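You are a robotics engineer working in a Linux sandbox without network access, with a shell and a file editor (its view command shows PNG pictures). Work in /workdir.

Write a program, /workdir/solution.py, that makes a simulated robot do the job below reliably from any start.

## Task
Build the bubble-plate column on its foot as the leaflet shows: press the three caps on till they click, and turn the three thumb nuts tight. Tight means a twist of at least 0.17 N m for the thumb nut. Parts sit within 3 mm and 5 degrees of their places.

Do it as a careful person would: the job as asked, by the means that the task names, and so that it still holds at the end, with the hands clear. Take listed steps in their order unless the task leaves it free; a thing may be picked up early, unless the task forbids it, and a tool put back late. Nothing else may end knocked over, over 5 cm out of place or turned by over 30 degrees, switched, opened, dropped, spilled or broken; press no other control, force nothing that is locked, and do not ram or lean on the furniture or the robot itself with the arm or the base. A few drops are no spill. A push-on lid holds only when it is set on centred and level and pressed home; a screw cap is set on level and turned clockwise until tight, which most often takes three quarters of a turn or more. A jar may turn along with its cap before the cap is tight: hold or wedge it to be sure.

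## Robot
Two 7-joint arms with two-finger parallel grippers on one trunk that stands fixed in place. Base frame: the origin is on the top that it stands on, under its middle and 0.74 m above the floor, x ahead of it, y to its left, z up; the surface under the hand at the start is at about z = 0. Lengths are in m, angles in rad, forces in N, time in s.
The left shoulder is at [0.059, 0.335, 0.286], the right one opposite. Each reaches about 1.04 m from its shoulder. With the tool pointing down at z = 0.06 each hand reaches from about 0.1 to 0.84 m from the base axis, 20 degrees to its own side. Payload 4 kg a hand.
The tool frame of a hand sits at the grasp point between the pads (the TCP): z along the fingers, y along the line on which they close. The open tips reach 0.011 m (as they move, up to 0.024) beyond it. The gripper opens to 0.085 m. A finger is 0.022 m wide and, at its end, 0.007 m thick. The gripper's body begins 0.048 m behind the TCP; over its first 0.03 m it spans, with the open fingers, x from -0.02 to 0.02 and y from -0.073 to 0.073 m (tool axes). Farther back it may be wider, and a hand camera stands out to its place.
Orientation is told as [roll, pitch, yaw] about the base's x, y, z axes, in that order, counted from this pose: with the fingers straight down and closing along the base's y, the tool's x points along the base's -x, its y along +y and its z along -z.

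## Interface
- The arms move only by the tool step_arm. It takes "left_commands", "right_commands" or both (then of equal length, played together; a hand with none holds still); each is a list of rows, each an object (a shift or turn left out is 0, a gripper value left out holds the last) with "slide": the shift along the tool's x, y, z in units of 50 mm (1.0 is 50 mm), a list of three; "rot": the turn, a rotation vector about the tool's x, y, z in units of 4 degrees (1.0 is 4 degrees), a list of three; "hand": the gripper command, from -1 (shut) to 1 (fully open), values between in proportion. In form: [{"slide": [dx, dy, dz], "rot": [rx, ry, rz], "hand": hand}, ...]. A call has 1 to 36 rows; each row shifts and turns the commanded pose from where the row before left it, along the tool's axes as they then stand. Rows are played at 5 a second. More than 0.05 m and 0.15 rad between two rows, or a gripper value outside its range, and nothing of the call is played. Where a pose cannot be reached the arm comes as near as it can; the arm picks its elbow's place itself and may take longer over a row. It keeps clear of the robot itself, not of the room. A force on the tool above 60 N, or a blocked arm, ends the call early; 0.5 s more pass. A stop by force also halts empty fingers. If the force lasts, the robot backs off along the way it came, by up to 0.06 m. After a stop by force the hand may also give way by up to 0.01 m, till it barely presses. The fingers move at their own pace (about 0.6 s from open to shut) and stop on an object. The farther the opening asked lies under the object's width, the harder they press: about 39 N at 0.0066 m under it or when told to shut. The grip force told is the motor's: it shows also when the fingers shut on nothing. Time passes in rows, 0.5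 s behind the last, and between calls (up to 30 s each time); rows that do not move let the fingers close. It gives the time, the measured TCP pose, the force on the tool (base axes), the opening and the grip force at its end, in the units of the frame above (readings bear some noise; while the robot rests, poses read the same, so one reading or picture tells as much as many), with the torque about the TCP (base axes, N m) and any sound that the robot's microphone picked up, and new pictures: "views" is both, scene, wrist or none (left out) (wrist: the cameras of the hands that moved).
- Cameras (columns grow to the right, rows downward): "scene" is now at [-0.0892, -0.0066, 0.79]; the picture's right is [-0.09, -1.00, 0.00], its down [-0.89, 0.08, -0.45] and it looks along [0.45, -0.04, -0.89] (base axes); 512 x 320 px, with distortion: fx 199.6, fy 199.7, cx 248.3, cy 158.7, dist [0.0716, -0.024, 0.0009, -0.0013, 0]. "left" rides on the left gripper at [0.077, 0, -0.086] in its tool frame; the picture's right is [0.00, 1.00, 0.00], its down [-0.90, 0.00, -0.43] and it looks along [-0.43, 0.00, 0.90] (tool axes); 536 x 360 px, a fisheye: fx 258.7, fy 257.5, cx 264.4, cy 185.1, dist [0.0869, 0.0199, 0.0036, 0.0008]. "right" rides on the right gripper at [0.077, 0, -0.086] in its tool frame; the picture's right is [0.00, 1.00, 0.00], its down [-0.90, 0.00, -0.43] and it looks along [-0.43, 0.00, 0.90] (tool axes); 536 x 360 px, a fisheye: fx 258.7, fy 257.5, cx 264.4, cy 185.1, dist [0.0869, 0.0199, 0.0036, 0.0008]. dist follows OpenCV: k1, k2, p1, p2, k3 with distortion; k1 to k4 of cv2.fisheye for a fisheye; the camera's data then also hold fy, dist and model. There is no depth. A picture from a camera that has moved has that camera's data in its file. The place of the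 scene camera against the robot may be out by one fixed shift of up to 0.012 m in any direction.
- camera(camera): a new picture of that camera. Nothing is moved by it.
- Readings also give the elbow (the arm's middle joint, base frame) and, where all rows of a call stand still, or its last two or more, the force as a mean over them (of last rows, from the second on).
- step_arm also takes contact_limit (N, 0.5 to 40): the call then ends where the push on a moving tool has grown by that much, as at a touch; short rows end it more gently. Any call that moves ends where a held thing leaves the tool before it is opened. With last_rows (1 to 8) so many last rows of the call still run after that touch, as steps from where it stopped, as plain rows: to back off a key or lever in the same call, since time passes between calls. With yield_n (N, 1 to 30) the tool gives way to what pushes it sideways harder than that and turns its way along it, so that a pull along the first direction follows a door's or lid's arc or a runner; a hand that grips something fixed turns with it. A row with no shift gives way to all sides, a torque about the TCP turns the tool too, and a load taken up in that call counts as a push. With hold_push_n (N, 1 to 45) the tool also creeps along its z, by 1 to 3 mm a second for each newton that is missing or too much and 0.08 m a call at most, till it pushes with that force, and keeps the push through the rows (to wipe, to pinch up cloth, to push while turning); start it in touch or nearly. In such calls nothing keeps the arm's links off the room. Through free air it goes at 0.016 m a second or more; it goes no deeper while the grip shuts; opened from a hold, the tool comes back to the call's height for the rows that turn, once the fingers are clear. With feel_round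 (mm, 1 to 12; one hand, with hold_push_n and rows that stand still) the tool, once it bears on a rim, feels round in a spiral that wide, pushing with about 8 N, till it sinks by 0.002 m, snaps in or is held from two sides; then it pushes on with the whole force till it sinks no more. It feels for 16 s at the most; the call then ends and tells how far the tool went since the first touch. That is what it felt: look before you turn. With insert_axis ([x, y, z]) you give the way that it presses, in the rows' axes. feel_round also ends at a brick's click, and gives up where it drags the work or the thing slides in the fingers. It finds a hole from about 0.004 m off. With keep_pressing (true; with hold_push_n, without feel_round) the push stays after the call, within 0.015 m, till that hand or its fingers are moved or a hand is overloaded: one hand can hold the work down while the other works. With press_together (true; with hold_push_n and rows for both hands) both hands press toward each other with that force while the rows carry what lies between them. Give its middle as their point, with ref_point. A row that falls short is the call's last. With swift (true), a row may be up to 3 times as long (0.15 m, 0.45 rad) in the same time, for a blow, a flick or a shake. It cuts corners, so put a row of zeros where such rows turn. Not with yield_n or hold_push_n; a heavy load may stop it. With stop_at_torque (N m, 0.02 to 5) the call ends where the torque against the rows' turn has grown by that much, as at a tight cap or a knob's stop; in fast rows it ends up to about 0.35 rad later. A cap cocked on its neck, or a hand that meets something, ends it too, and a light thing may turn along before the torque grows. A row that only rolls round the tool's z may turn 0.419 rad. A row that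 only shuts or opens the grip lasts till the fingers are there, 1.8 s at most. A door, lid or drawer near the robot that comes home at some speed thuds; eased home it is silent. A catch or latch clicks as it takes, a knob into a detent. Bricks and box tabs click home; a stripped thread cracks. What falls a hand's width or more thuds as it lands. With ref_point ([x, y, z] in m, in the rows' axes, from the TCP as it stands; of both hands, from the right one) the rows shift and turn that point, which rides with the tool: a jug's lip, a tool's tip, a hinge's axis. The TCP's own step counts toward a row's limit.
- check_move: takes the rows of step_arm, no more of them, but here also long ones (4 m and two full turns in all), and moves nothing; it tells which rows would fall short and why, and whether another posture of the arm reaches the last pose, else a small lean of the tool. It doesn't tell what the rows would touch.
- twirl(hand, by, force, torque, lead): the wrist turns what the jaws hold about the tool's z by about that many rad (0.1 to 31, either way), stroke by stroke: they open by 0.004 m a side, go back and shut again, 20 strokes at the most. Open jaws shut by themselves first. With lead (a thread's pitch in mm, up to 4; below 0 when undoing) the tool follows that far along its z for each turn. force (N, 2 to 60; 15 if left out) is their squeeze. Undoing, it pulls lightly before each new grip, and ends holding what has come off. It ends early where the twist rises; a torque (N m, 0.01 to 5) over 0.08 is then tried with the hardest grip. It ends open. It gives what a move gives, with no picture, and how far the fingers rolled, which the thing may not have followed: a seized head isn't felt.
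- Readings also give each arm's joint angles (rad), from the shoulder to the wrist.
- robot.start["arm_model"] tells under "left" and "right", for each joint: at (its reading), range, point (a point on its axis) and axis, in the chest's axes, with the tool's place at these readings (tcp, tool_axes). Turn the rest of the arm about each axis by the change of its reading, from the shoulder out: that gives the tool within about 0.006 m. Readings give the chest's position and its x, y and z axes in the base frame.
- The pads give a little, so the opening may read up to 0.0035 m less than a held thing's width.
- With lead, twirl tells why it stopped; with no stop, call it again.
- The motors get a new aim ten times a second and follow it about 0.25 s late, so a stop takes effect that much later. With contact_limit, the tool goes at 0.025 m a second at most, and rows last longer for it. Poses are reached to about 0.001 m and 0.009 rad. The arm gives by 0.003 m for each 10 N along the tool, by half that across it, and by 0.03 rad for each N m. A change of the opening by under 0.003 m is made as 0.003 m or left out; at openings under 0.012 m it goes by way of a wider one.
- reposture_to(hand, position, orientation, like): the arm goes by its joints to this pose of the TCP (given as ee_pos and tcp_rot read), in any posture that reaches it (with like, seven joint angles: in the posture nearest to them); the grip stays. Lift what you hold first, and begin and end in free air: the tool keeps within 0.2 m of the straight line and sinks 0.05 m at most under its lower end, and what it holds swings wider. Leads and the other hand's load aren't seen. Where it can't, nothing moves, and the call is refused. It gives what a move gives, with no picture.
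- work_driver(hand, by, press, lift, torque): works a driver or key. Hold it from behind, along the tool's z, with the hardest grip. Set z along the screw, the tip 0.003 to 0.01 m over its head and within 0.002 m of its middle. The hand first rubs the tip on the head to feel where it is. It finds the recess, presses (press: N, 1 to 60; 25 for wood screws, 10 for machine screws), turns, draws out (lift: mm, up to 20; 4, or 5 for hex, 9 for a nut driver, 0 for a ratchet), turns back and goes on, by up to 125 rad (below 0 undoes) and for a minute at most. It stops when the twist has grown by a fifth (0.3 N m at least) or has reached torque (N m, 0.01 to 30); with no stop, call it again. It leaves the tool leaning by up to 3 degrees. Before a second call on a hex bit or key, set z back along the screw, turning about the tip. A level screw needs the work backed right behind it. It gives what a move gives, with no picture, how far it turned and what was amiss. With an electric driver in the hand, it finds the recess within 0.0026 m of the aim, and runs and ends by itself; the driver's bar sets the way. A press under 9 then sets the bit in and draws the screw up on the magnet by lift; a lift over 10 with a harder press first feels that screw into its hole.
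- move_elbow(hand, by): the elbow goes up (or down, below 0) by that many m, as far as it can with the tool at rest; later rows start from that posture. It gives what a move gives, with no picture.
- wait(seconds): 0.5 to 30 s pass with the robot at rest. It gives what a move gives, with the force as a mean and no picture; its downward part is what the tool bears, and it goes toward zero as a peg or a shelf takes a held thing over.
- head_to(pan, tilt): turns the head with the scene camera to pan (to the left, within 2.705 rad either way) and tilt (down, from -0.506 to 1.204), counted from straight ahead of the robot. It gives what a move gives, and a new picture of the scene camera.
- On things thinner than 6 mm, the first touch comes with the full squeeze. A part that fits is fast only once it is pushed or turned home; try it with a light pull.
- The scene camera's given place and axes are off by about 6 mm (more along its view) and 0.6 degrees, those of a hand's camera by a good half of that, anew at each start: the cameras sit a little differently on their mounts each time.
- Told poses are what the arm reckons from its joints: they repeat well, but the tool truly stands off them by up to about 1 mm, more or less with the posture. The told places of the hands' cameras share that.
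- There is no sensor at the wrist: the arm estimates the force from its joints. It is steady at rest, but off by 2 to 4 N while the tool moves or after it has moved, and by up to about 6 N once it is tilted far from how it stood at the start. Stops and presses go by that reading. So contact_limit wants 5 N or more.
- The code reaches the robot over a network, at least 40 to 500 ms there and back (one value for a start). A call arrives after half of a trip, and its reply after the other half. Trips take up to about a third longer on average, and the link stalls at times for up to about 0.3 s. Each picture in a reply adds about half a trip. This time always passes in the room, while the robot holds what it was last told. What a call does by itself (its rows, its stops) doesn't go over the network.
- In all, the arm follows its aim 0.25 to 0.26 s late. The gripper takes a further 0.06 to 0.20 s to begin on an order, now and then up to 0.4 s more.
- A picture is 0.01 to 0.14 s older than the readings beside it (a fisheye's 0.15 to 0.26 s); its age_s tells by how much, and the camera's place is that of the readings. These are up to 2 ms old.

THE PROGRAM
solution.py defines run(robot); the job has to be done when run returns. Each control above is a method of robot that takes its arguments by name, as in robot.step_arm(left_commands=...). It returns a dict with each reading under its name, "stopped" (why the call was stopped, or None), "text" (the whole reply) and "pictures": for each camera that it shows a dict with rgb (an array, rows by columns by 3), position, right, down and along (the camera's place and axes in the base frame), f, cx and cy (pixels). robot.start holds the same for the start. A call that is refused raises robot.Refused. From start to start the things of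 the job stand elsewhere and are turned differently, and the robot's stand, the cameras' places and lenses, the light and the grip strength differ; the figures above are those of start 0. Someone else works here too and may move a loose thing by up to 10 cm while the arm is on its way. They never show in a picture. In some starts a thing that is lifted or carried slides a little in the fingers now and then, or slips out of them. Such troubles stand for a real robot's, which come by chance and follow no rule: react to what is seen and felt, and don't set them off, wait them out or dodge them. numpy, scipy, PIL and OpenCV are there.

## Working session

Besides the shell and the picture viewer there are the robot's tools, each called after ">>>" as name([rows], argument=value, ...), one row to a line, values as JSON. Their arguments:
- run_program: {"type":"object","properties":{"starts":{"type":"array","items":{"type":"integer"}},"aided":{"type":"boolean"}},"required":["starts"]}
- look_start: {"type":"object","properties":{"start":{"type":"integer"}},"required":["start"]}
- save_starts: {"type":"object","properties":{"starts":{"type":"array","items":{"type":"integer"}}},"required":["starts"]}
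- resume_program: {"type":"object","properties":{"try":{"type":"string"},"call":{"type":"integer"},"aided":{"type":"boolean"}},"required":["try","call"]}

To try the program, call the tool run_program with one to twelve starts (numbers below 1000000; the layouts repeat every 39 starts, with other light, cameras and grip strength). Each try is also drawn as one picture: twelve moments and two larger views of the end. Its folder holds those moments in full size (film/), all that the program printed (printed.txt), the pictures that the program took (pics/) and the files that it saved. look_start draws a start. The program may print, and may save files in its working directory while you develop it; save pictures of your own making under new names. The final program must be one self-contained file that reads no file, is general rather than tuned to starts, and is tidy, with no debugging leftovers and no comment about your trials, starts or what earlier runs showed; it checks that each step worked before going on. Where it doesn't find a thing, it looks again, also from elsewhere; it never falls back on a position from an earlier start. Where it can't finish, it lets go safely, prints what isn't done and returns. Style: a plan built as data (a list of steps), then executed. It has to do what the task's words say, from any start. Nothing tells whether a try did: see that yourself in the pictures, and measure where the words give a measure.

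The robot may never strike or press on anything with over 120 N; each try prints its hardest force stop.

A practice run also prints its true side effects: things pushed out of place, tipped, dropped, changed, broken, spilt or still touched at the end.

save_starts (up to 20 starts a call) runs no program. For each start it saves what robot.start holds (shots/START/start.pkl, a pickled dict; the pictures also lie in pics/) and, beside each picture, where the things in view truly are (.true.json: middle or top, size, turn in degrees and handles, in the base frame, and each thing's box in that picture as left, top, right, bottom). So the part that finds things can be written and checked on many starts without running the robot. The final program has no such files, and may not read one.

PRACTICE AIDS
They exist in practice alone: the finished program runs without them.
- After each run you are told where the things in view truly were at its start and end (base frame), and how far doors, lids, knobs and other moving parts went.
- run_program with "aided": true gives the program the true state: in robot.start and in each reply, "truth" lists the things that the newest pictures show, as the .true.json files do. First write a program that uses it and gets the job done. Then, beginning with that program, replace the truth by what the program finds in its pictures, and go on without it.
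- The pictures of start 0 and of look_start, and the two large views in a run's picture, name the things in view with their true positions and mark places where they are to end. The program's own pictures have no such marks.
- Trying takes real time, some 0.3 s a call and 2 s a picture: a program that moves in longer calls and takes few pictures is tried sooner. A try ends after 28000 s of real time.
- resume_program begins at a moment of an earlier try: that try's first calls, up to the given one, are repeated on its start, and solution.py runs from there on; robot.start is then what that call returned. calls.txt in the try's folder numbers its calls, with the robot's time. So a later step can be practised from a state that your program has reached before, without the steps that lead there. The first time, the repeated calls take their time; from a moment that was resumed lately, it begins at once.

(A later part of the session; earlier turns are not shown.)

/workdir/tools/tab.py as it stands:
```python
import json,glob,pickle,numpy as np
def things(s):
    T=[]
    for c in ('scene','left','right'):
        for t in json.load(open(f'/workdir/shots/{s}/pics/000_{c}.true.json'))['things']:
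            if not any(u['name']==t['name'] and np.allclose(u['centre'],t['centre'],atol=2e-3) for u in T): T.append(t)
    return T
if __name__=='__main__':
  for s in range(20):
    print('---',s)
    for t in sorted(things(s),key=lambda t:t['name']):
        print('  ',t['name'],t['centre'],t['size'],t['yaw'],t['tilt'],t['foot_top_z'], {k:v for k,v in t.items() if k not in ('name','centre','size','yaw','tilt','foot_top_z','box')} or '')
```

View /workdir/v/m0.png

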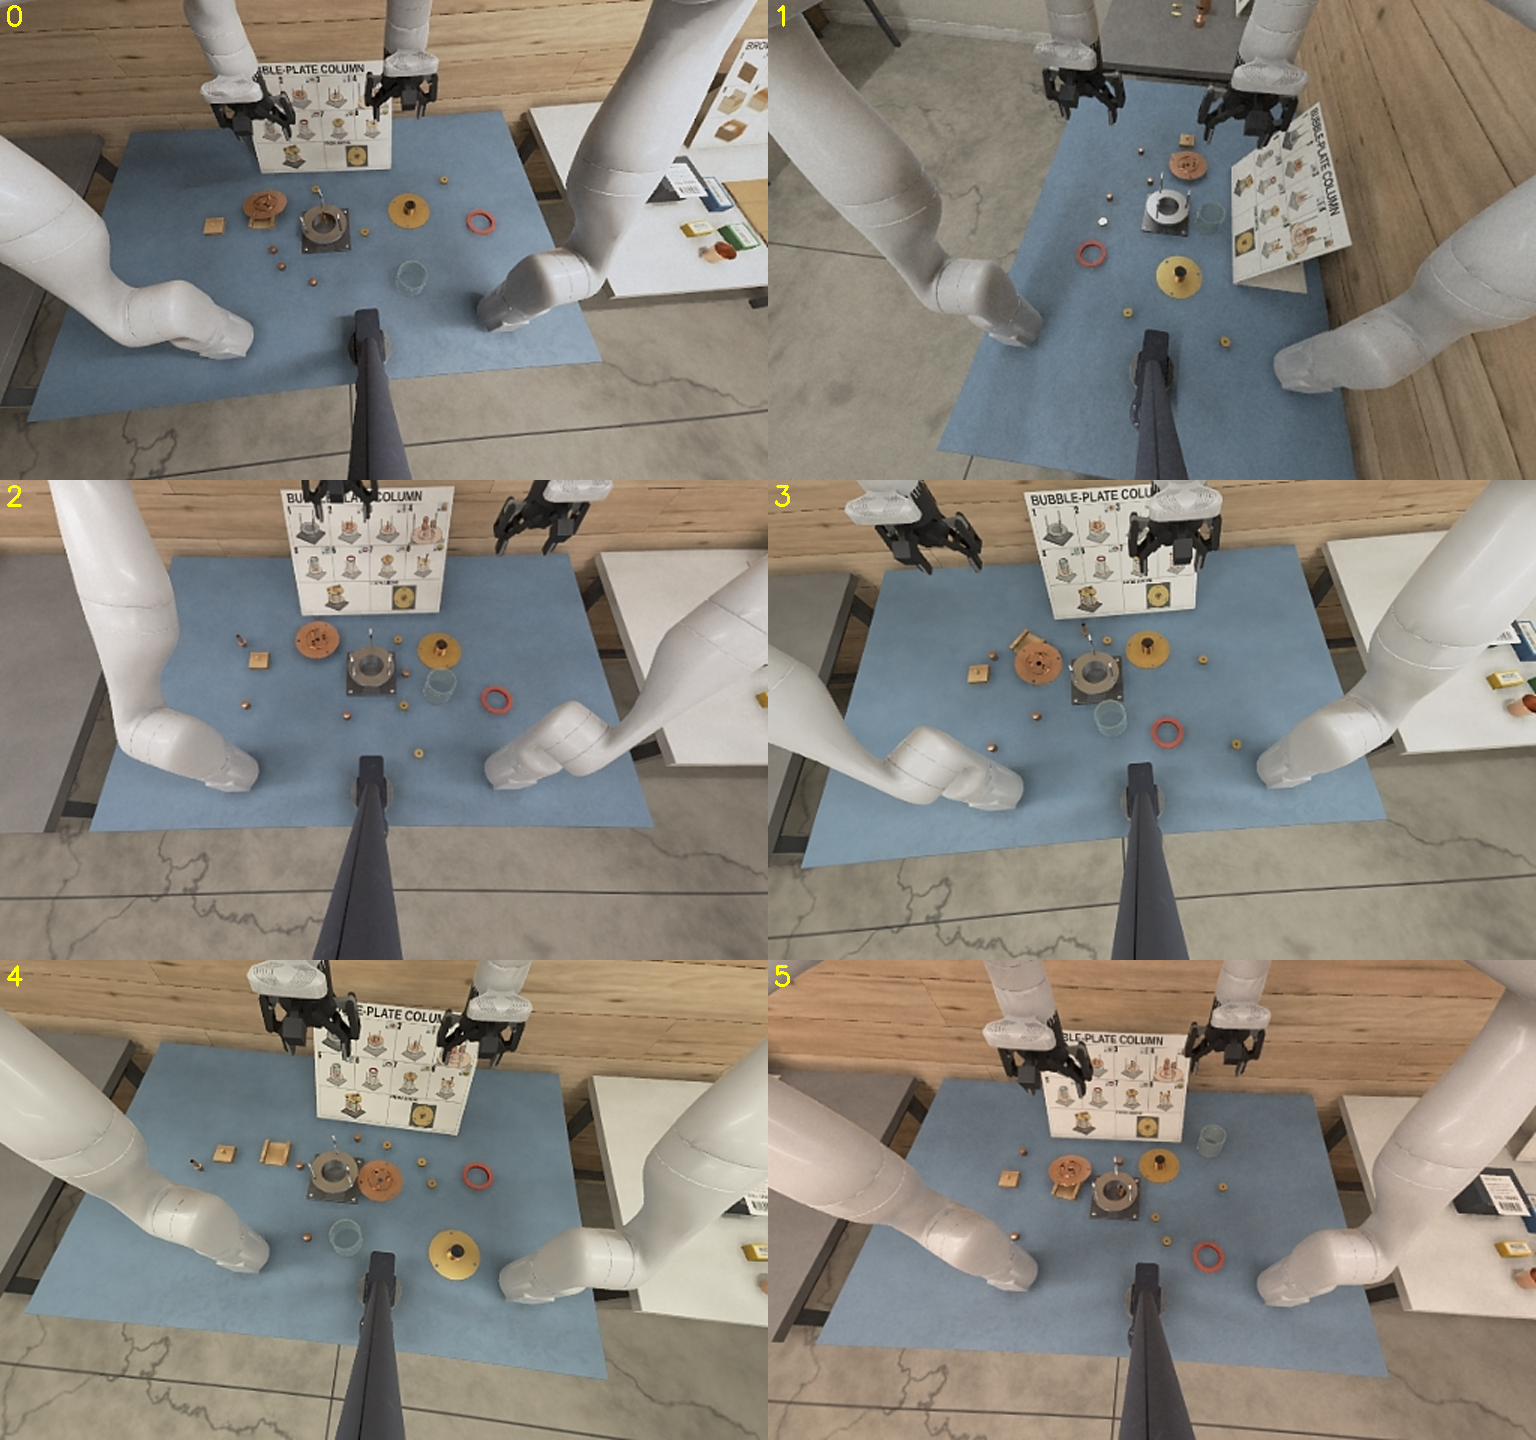

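```bash
cd /workdir; cat > tools/base.py <<'E'
import numpy as np, cv2, pickle
from scipy.spatial.transform import Rotation as Rot
R0=np.diag([-1.,1.,-1.])
CAMP=np.array([0.077,0,-0.086])
CAMR=np.array([[0,1,0],[-0.9025,0,-0.4307],[-0.4307,0,0.9025]]).T
def rpy(r): return Rot.from_euler('xyz',r).as_matrix()@R0
def unit(v): v=np.array(v,float); return v/np.linalg.norm(v)
class Bot:
    def __init__(s,robot):
        s.r=robot; s.last=robot.start; s.n=0
    def pose(s,h): return np.array(s.last[h+'_ee_pos']),rpy(s.last[h+'_tcp_rot'])
    def rows(s,h,p,R,step=0.04,ang=0.13,hand=None,frm=None):
        p0,Ra=frm or s.pose(h)
        rv=Rot.from_matrix(Ra.T@R).as_rotvec()
        n=max(1,int(np.ceil(max(np.linalg.norm(p-p0)/step,np.linalg.norm(rv)/ang))))
        out=[]
        for i in range(n):
            Ri=Ra@Rot.from_rotvec(rv*i/n).as_matrix()
            row={'slide':(Ri.T@(p-p0)/n/0.05).tolist(),'rot':(rv/n/np.radians(4)).tolist()}
            if hand is not None: row['hand']=hand
            out.append(row)
        return out
    def step(s,h,rows,**k):
        for i in range(0,len(rows),36):
            s.last=s.r.step_arm(**{h+'_commands':rows[i:i+36]},**k)
            if s.last['stopped']: print('STOP',s.last['text']); break
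        return s.last
    def go(s,h,p,R,step=0.04,hand=None,**k):
        p=np.array(p,float)
        r=s.step(h,s.rows(h,p,R,step,hand=hand),**k)
        q,Q=s.pose(h)
        print('go',h,p.round(4),'err mm',((q-p)*1000).round(1),'rot',np.degrees(Rot.from_matrix(Q@R.T).as_rotvec()).round(2),'F',r[h+'_contact_force'],'t',r['time_s'])
        return r
    def shot(s,h,name):
        r=s.r.camera(camera=h); p=r['pictures'][h]
        pickle.dump({'pic':p,'truth':r.get('truth'),'pose':s.pose(h) if h!='scene' else None},open(name+'.pkl','wb'))
        return r
    def look(s,h,eye,target,up_hint):
        z=unit(np.array(target)-eye); y=unit(np.array(up_hint)-z*(z@np.array(up_hint))); x=np.cross(y,z)
        R=np.array([x,y,z]).T@CAMR.T
        return s.go(h,np.array(eye)-R@CAMP,R)
E
cat > /tmp/body.py <<'E'
def run(robot):
    b=Bot(robot)
    print(robot.start['truth'])
    b.go('right',[0.35,-0.35,0.3],R0)
    n=unit([-0.92,0,0.38]); up=np.array([0.38,0,0.92])
    k=0
    c=np.array([0.607,0.09,0.133])
    b.look('left',c+n*0.28,c,[0.7,0,0.7]); r=b.shot('left','lf'); print(r['text'])
    for v in (0.07,0.0):
        for y in (0.15,0.05,-0.05,-0.15) if v>0 else (-0.15,-0.05,0.05,0.15):
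            t=c+up*v+[0,y,0]
            b.look('left',t+n*0.16,t,[0.7,0,0.7]); b.shot('left','l%d'%k); k+=1
    b.look('left',c+n*0.28,c,[0.7,0,0.7])
E
cat tools/base.py /tmp/body.py > solution.py
```

```text
(no output)
```

View /workdir/v/m6.png

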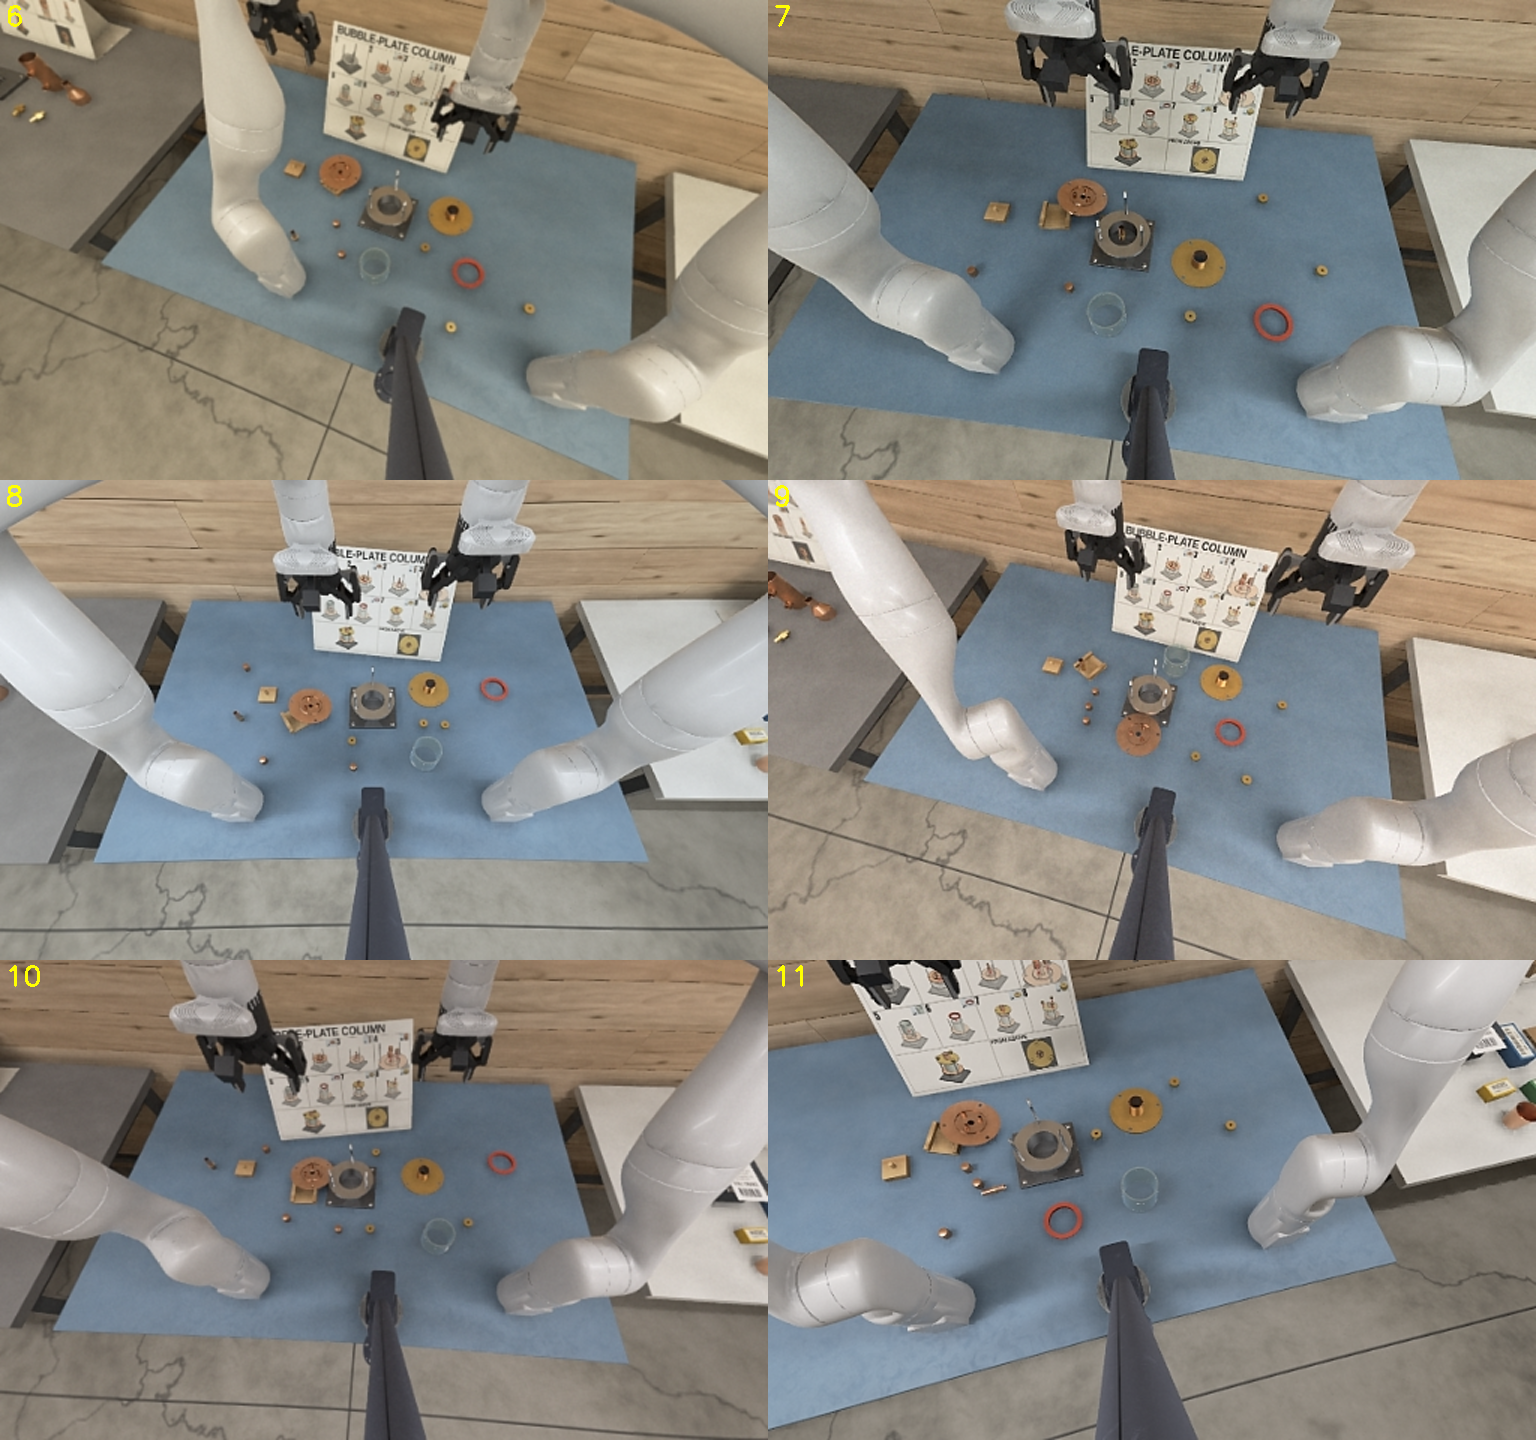

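>>> run_program(starts=[0], aided=true)

```text
start 0: the program ran to its end; ended at 26 s after 20 calls; force stops 0; side effects: none; picture: runs/004_start0/film.png
truly, at the start (base frame, m): bubble plate middle [0.442, 0.277, 0.026], turned -55.0 degrees; overflow pipe middle [0.366, 0.101, 0.032], turned 92.0 degrees; sight glass middle [0.159, -0.124, 0.035], turned -43.0 degrees; red gasket middle [0.324, -0.359, 0.005], turned 56.0 degrees; brass flange middle [0.386, -0.154, 0.018], turned 77.0 degrees; bubble cap middle [0.235, 0.223, 0.011], turned -178.0 degrees; bubble cap middle [0.287, 0.248, 0.011], turned -148.0 degrees; bubble cap middle [0.182, 0.137, 0.011], turned -54.0 degrees; thumb nut middle [0.482, -0.28, 0.008], turned -176.0 degrees; thumb nut middle [0.319, -0.014, 0.008], turned -54.0 degrees; thumb nut middle [0.483, 0.127, 0.008], turned 132.0 degrees; plate rest middle [0.399, 0.284, 0.009], turned -94.0 degrees; leaflet middle [0.655, 0.088, 0.133], turned -92.0 degrees; peg block middle [0.38, 0.42, 0.015], turned -90.0 degrees
truly, at the end (base frame, m): bubble plate middle [0.442, 0.277, 0.026], turned -55.0 degrees; overflow pipe middle [0.366, 0.101, 0.032], turned 92.0 degrees; sight glass middle [0.159, -0.124, 0.035], turned -43.0 degrees; red gasket middle [0.324, -0.359, 0.005], turned 56.0 degrees; brass flange middle [0.386, -0.154, 0.018], turned 77.0 degrees; bubble cap middle [0.235, 0.223, 0.011], turned -178.0 degrees; bubble cap middle [0.287, 0.248, 0.011], turned -148.0 degrees; bubble cap middle [0.182, 0.137, 0.011], turned -54.0 degrees; thumb nut middle [0.482, -0.28, 0.008], turned -176.0 degrees; thumb nut middle [0.319, -0.014, 0.008], turned -54.0 degrees; thumb nut middle [0.483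, 0.127, 0.008], turned 132.0 degrees; leaflet middle [0.655, 0.088, 0.133], turned -92.0 degrees; plate rest middle [0.399, 0.284, 0.009], turned -94.0 degrees; peg block middle [0.38, 0.42, 0.015], turned -90.0 degrees
-0.154, 0.018], 'size': [0.126, 0.126, 0.036], 'yaw': 77.0, 'tilt': 0, 'foot_top_z': [0.0, 0.036]}, {'name': 'bubble cap', 'centre': [0.235, 0.223, 0.011], 'size': [0.02, 0.02, 0.022], 'yaw': -178.0, 'tilt': 0, 'foot_top_z': [0.0, 0.022]}, {'name': 'bubble cap', 'centre': [0.287, 0.248, 0.011], 'size': [0.02, 0.02, 0.022], 'yaw': -148.0, 'tilt': 0, 'foot_top_z': [0.0, 0.022]}, {'name': 'bubble cap', 'centre': [0.182, 0.137, 0.011], 'size': [0.02, 0.02, 0.022], 'yaw': -54.0, 'tilt': 0, 'foot_top_z': [0.0, 0.022]}, {'name': 'thumb nut', 'centre': [0.482, -0.28, 0.008], 'size': [0.024, 0.024, 0.016], 'yaw': -176.0, 'tilt': 0, 'foot_top_z': [0.0, 0.016]}, {'name': 'thumb nut', 'centre': [0.319, -0.014, 0.008], 'size': [0.024, 0.024, 0.016], 'yaw': -54.0, 'tilt': 0, 'foot_top_z': [0.0, 0.016]}, {'name': 'thumb nut', 'centre': [0.483, 0.127, 0.008], 'size': [0.024, 0.024, 0.016], 'yaw': 132.0, 'tilt': 0, 'foot_top_z': [0.0, 0.016]}, {'name': 'plate rest', 'centre': [0.399, 0.284, 0.009], 'size': [0.072, 0.072, 0.018], 'yaw': -94.0, 'tilt': 0, 'foot_top_z': [0.0, 0.018]}, {'name': 'leaflet', 'centre': [0.655, 0.088, 0.133], 'size': [0.42, 0.193, 0.265], 'yaw': -92.0, 'tilt': 0, 'foot_top_z': [0.0, 0.265]}, {'name': 'peg block', 'centre': [0.38, 0.42, 0.015], 'size': [0.05, 0.05, 0.03], 'yaw': -90.0, 'tilt': 0, 'foot_top_z': [0.0, 0.03]}]
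go right [ 0.35 -0.35  0.3 ] err mm [-0.1 -0.1 -0.2] rot [0.11 0.   0.  ] F [0.0, -0.8, 0.7] t 4.5
go left [0.463  0.09   0.2276] err mm [-0.3  0.  -0.5] rot [0.21 0.16 0.19] F [-1.2, 1.2, -0.3] t 6.9
taken
go left [0.6005 0.24   0.2462] err mm [ 1.  -0.1  0.1] rot [-0.13 -0.35 -0.23] F [-0.6, 2.6, -1.6] t 9.4
go left [0.6005 0.14   0.2462] err mm [-0.8 -0.7  0. ] rot [ 0.    0.16 -0.11] F [-2.2, 1.5, 0.4] t 11.2
go left [0.6005 0.04   0.2462] err mm [0.8 0.4 0.6] rot [-0.09  0.22  0.44] F [1.3, 2.1, 0.4] t 12.9
go left [ 0.6005 -0.06    0.2462] err mm [0.  1.  0.2] rot [ 0.21 -0.3  -0.44] F [-0.8, 2.0, 0.5] t 15.4
go left [ 0.5739 -0.06    0.1818] err mm [-0.2 -0.8  0.3] rot [-0.34  0.22  0.09] F [-1.6, 3.7, 0.0] t 17.7
go left [0.5739 0.04   0.1818] err mm [-1.1 -0.4 -0.5] rot [0.21 0.05 0.08] F [-0.1, 1.4, -0.2] t 19.6
go left [0.5739 0.14   0.1818] err mm [0.  0.4 0. ] rot [-0.3  -0.07  0.13] F [-1.8, 2.9, -1.2] t 21.4
go left [0.5739 0.24   0.1818] err mm [ 0.5 -0.7  1.1] rot [-0.09 -0.12 -0.31] F [1.0, 4.0, 0.3] t 23.2
go left [0.463  0.09   0.2276] err mm [ 0.1 -0.3 -2.3] rot [ 0.38 -0.24  0.29] F [-2.2, 2.4, -0.8] t 25.6
```

```bash
cd /workdir; ls runs/004_start0 runs/004_start0/*/; cat runs/004_start0/calls.txt | head -30; python3 - <<'E'
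import cv2,glob,numpy as np
f=sorted(glob.glob('/workdir/runs/004_start0/pics/*left.png'))
print(f)
ims=[cv2.resize(cv2.imread(x)[::-1,::-1],None,fx=1.8,fy=1.8,interpolation=cv2.INTER_CUBIC) for x in f[-9:]]
cv2.imwrite('v/a.png',cv2.resize(ims[0],None,fx=1.6,fy=1.6))
cv2.imwrite('v/b.png',np.vstack([np.hstack(ims[1:3]),np.hstack(ims[3:5])]))
cv2.imwrite('v/c.png',np.vstack([np.hstack(ims[8:6:-1]),np.hstack(ims[6:4:-1])]))
E
```

```text
runs/004_start0:
calls.txt
film
film.png
l0.pkl
l1.pkl
l2.pkl
l3.pkl
l4.pkl
l5.pkl
l6.pkl
l7.pkl
lf.pkl
pics
printed.txt
solution.py

runs/004_start0/film/:
00_0s.png
01_0s.png
02_7s.png
03_7s.png
04_13s.png
05_13s.png
06_18s.png
07_18s.png
08_23s.png
09_23s.png
10_26s.png
11_26s.png

runs/004_start0/pics/:
000_left.json
000_left.png
000_right.json
000_right.png
000_scene.json
000_scene.png
004_left.json
004_left.png
006_left.json
006_left.png
008_left.json
008_left.png
011_left.json
011_left.png
013_left.json
013_left.png
015_left.json
015_left.png
018_left.json
018_left.png
020_left.json
020_left.png
023_left.json
023_left.png
1 4.5 s step_arm
2 6.9 s step_arm
3 7.2 s camera
4 9.4 s step_arm
5 9.7 s camera
6 11.2 s step_arm
7 11.4 s camera
8 12.9 s step_arm
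9 13.2 s camera
10 15.4 s step_arm
11 15.7 s camera
12 17.7 s step_arm
13 18.0 s camera
14 19.6 s step_arm
15 19.9 s camera
16 21.4 s step_arm
17 21.7 s camera
18 23.2 s step_arm
19 23.4 s camera
20 25.6 s step_arm
['/workdir/runs/004_start0/pics/000_left.png', '/workdir/runs/004_start0/pics/004_left.png', '/workdir/runs/004_start0/pics/006_left.png', '/workdir/runs/004_start0/pics/008_left.png', '/workdir/runs/004_start0/pics/011_left.png', '/workdir/runs/004_start0/pics/013_left.png', '/workdir/runs/004_start0/pics/015_left.png', '/workdir/runs/004_start0/pics/018_left.png', '/workdir/runs/004_start0/pics/020_left.png', '/workdir/runs/004_start0/pics/023_left.png']
```

View /workdir/v/a.png

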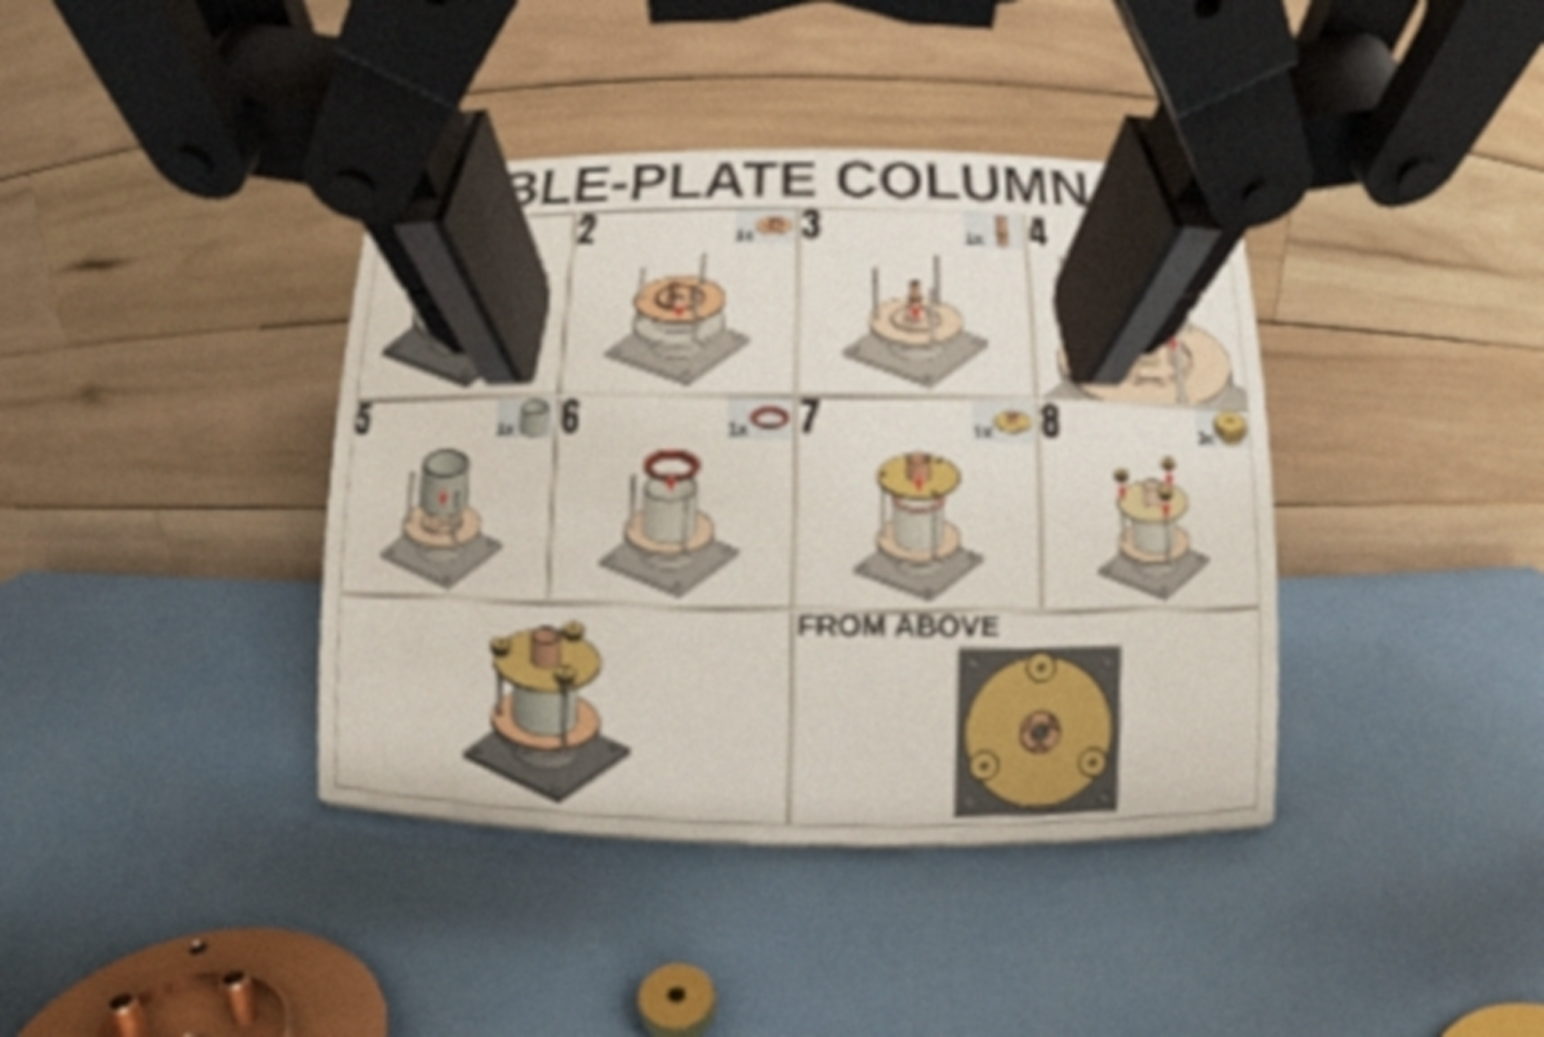

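View /workdir/v/b.png

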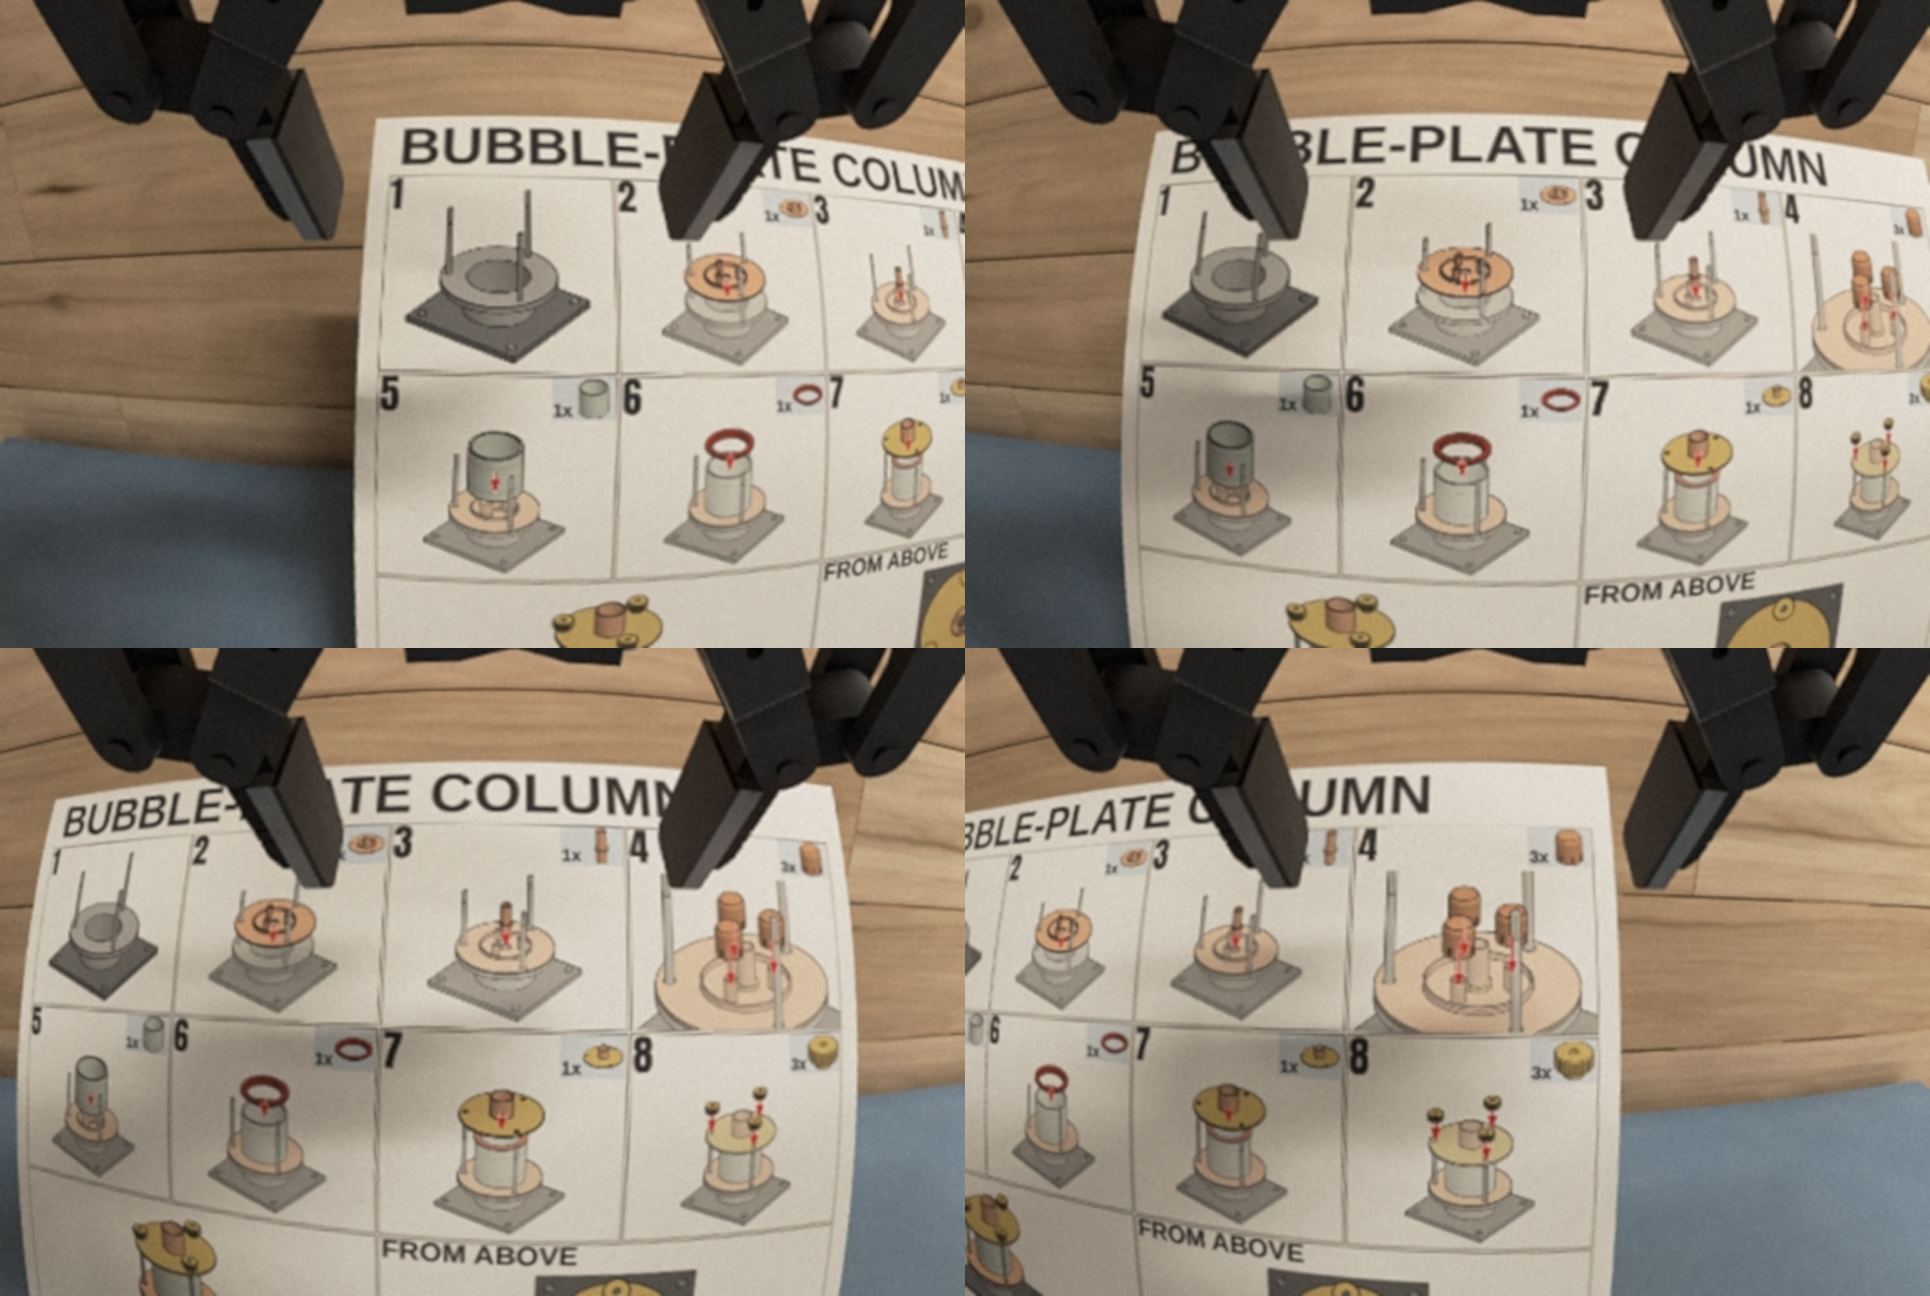

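View /workdir/v/c.png

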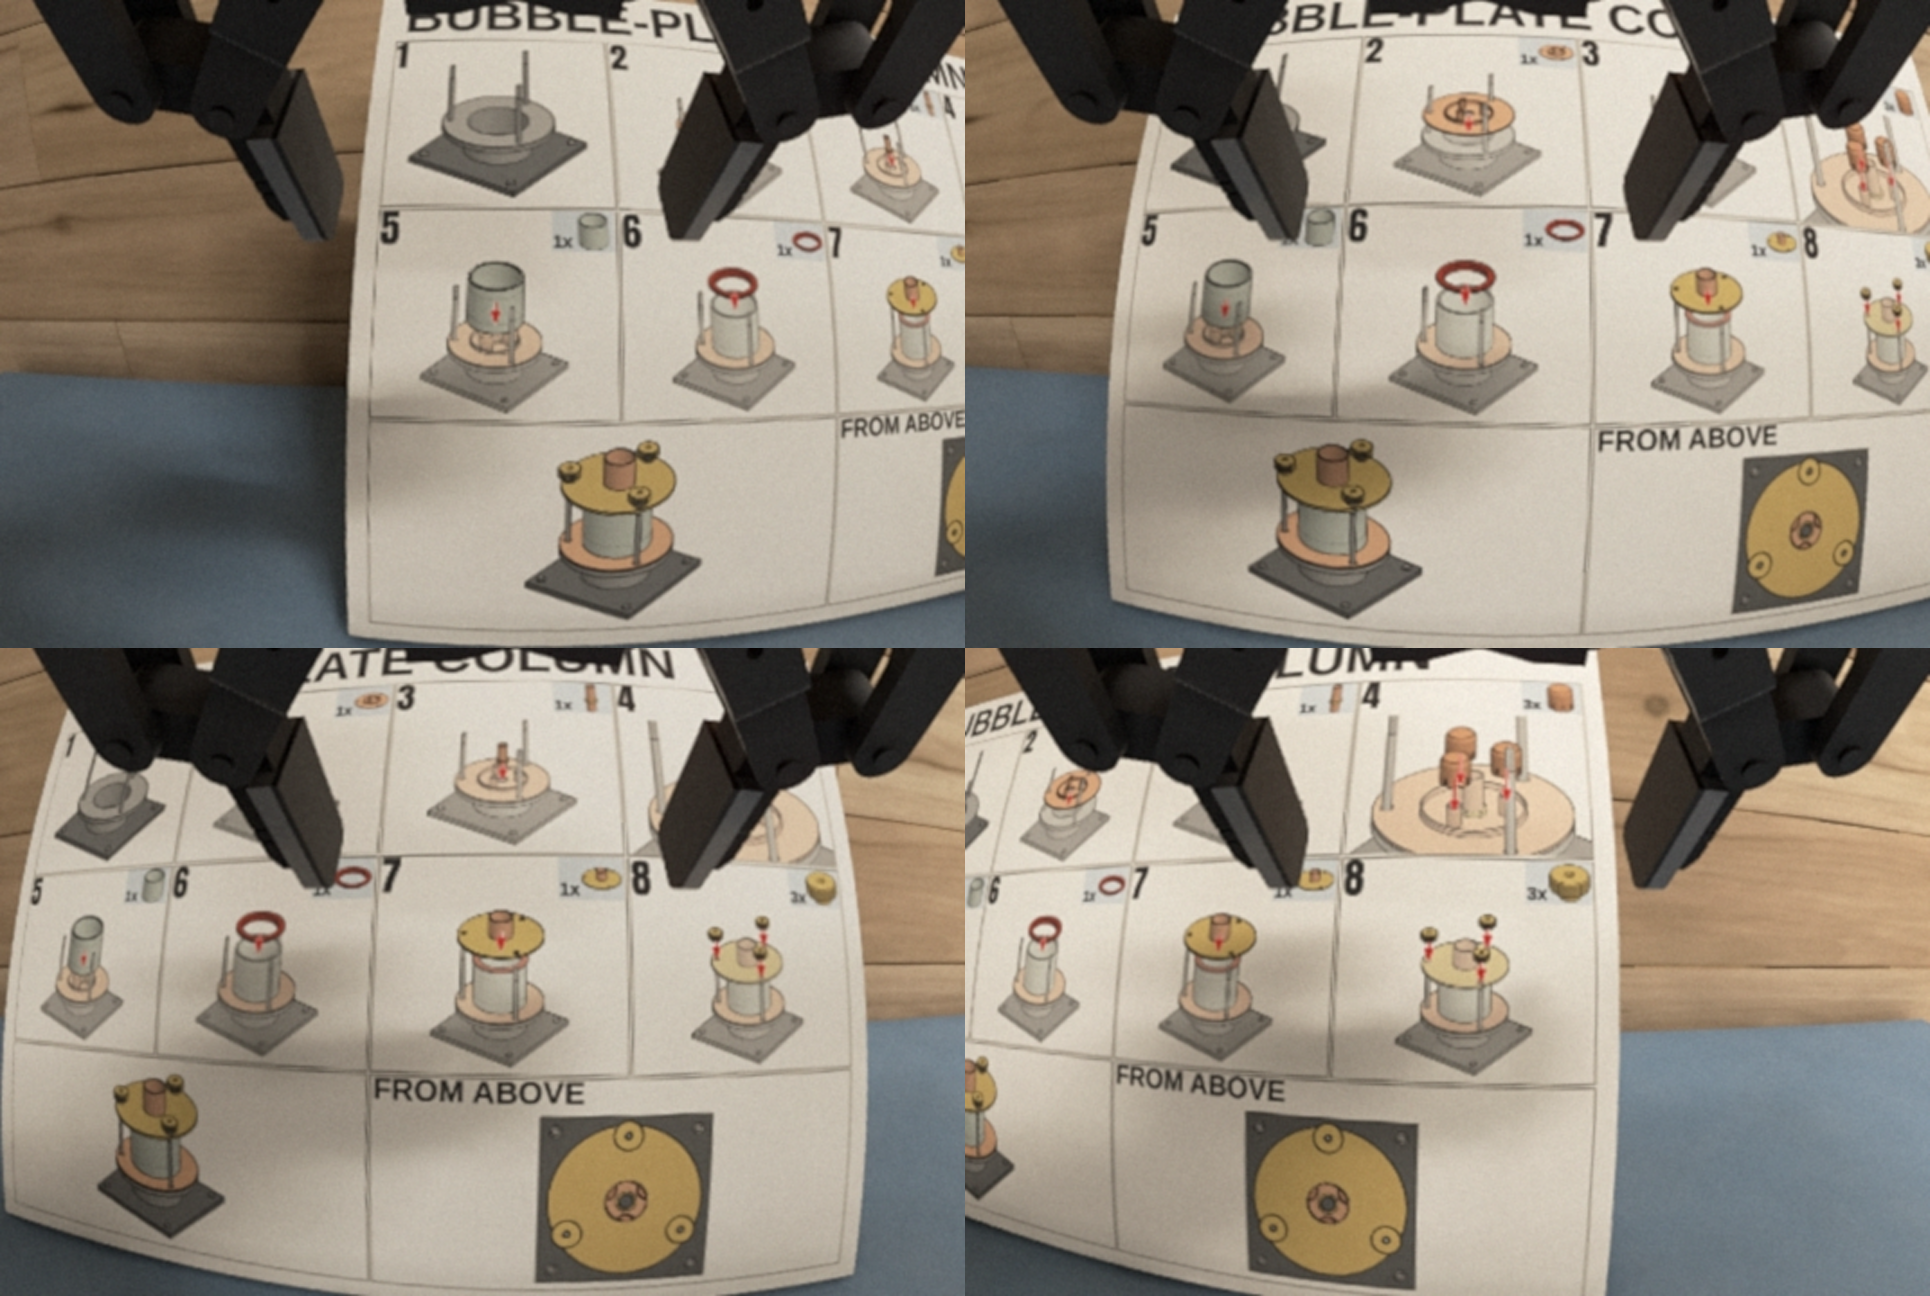

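```bash
cd /workdir; cat > /tmp/body.py <<'E'
def run(robot):
    b=Bot(robot)
    import json
    T={}
    for t in robot.start['truth']:
        T.setdefault(t['name'],[]).append(t)
    print({k:[t['centre'] for t in v] for k,v in T.items()})
    b.go('right',[0.35,-0.45,0.3],R0)
    def views(h,name,c,d,els,hand=None):
        c=np.array(c,float); k=0
        for el,az in els:
            el,az=np.radians([el,az])
            f=np.array([np.cos(az),np.sin(az),0])
            v=f*np.cos(el)-np.array([0,0,np.sin(el)])
            b.look(h,c-v*d,c,f*np.sin(el)+np.array([0,0,np.cos(el)])); b.shot(h,name+str(k)); k+=1
    def up(h):
        p,R=b.pose(h); b.go(h,[p[0],p[1],0.25],R)
    views('left','foot',[0.35,0.0,0.08],0.22,[(90,0),(65,0),(45,0),(45,-45),(65,-60),(65,-120)])
    up('left')
    views('left','plate',T['bubble plate'][0]['centre'],0.16,[(90,-60),(65,-60),(45,-60),(65,0),(45,0)])
    up('left')
    views('left','pipe',T['overflow pipe'][0]['centre'],0.14,[(80,0),(60,0),(45,0)])
    up('left')
    views('left','cap',T['bubble cap'][0]['centre'],0.15,[(80,0),(60,0),(45,0)])
    b.go('left',[0.35,0.45,0.3],R0)
    for n,k,d in (('brass flange','flange',0.16),('sight glass','glass',0.17),('red gasket','gasket',0.15),('thumb nut','nut',0.15)):
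        c=T[n][0]['centre']
        b.go('right',[c[0],c[1],0.25],R0)
        views('right',k,c,d,[(85,0),(65,0),(45,0)])
        up('right')
E
cat tools/base.py /tmp/body.py > solution.py; python3 - <<'E'
import sys; sys.path.insert(0,'/workdir/tools')
from tab import things
for t in things(25): print(t['name'],t['centre'])
E
```

```text
bubble plate [0.359, 0.15, 0.027]
overflow pipe [0.244, 0.279, 0.024]
sight glass [0.169, -0.031, 0.035]
red gasket [0.226, -0.218, 0.005]
brass flange [0.384, -0.187, 0.018]
bubble cap [0.27, 0.334, 0.011]
bubble cap [0.175, 0.098, 0.011]
bubble cap [0.49, 0.0, 0.011]
thumb nut [0.241, -0.428, 0.008]
thumb nut [0.372, -0.3, 0.008]
thumb nut [0.401, -0.402, 0.008]
leaflet [0.663, 0.0, 0.133]
plate rest [0.359, 0.15, 0.009]
peg block [0.38, 0.32, 0.015]
```

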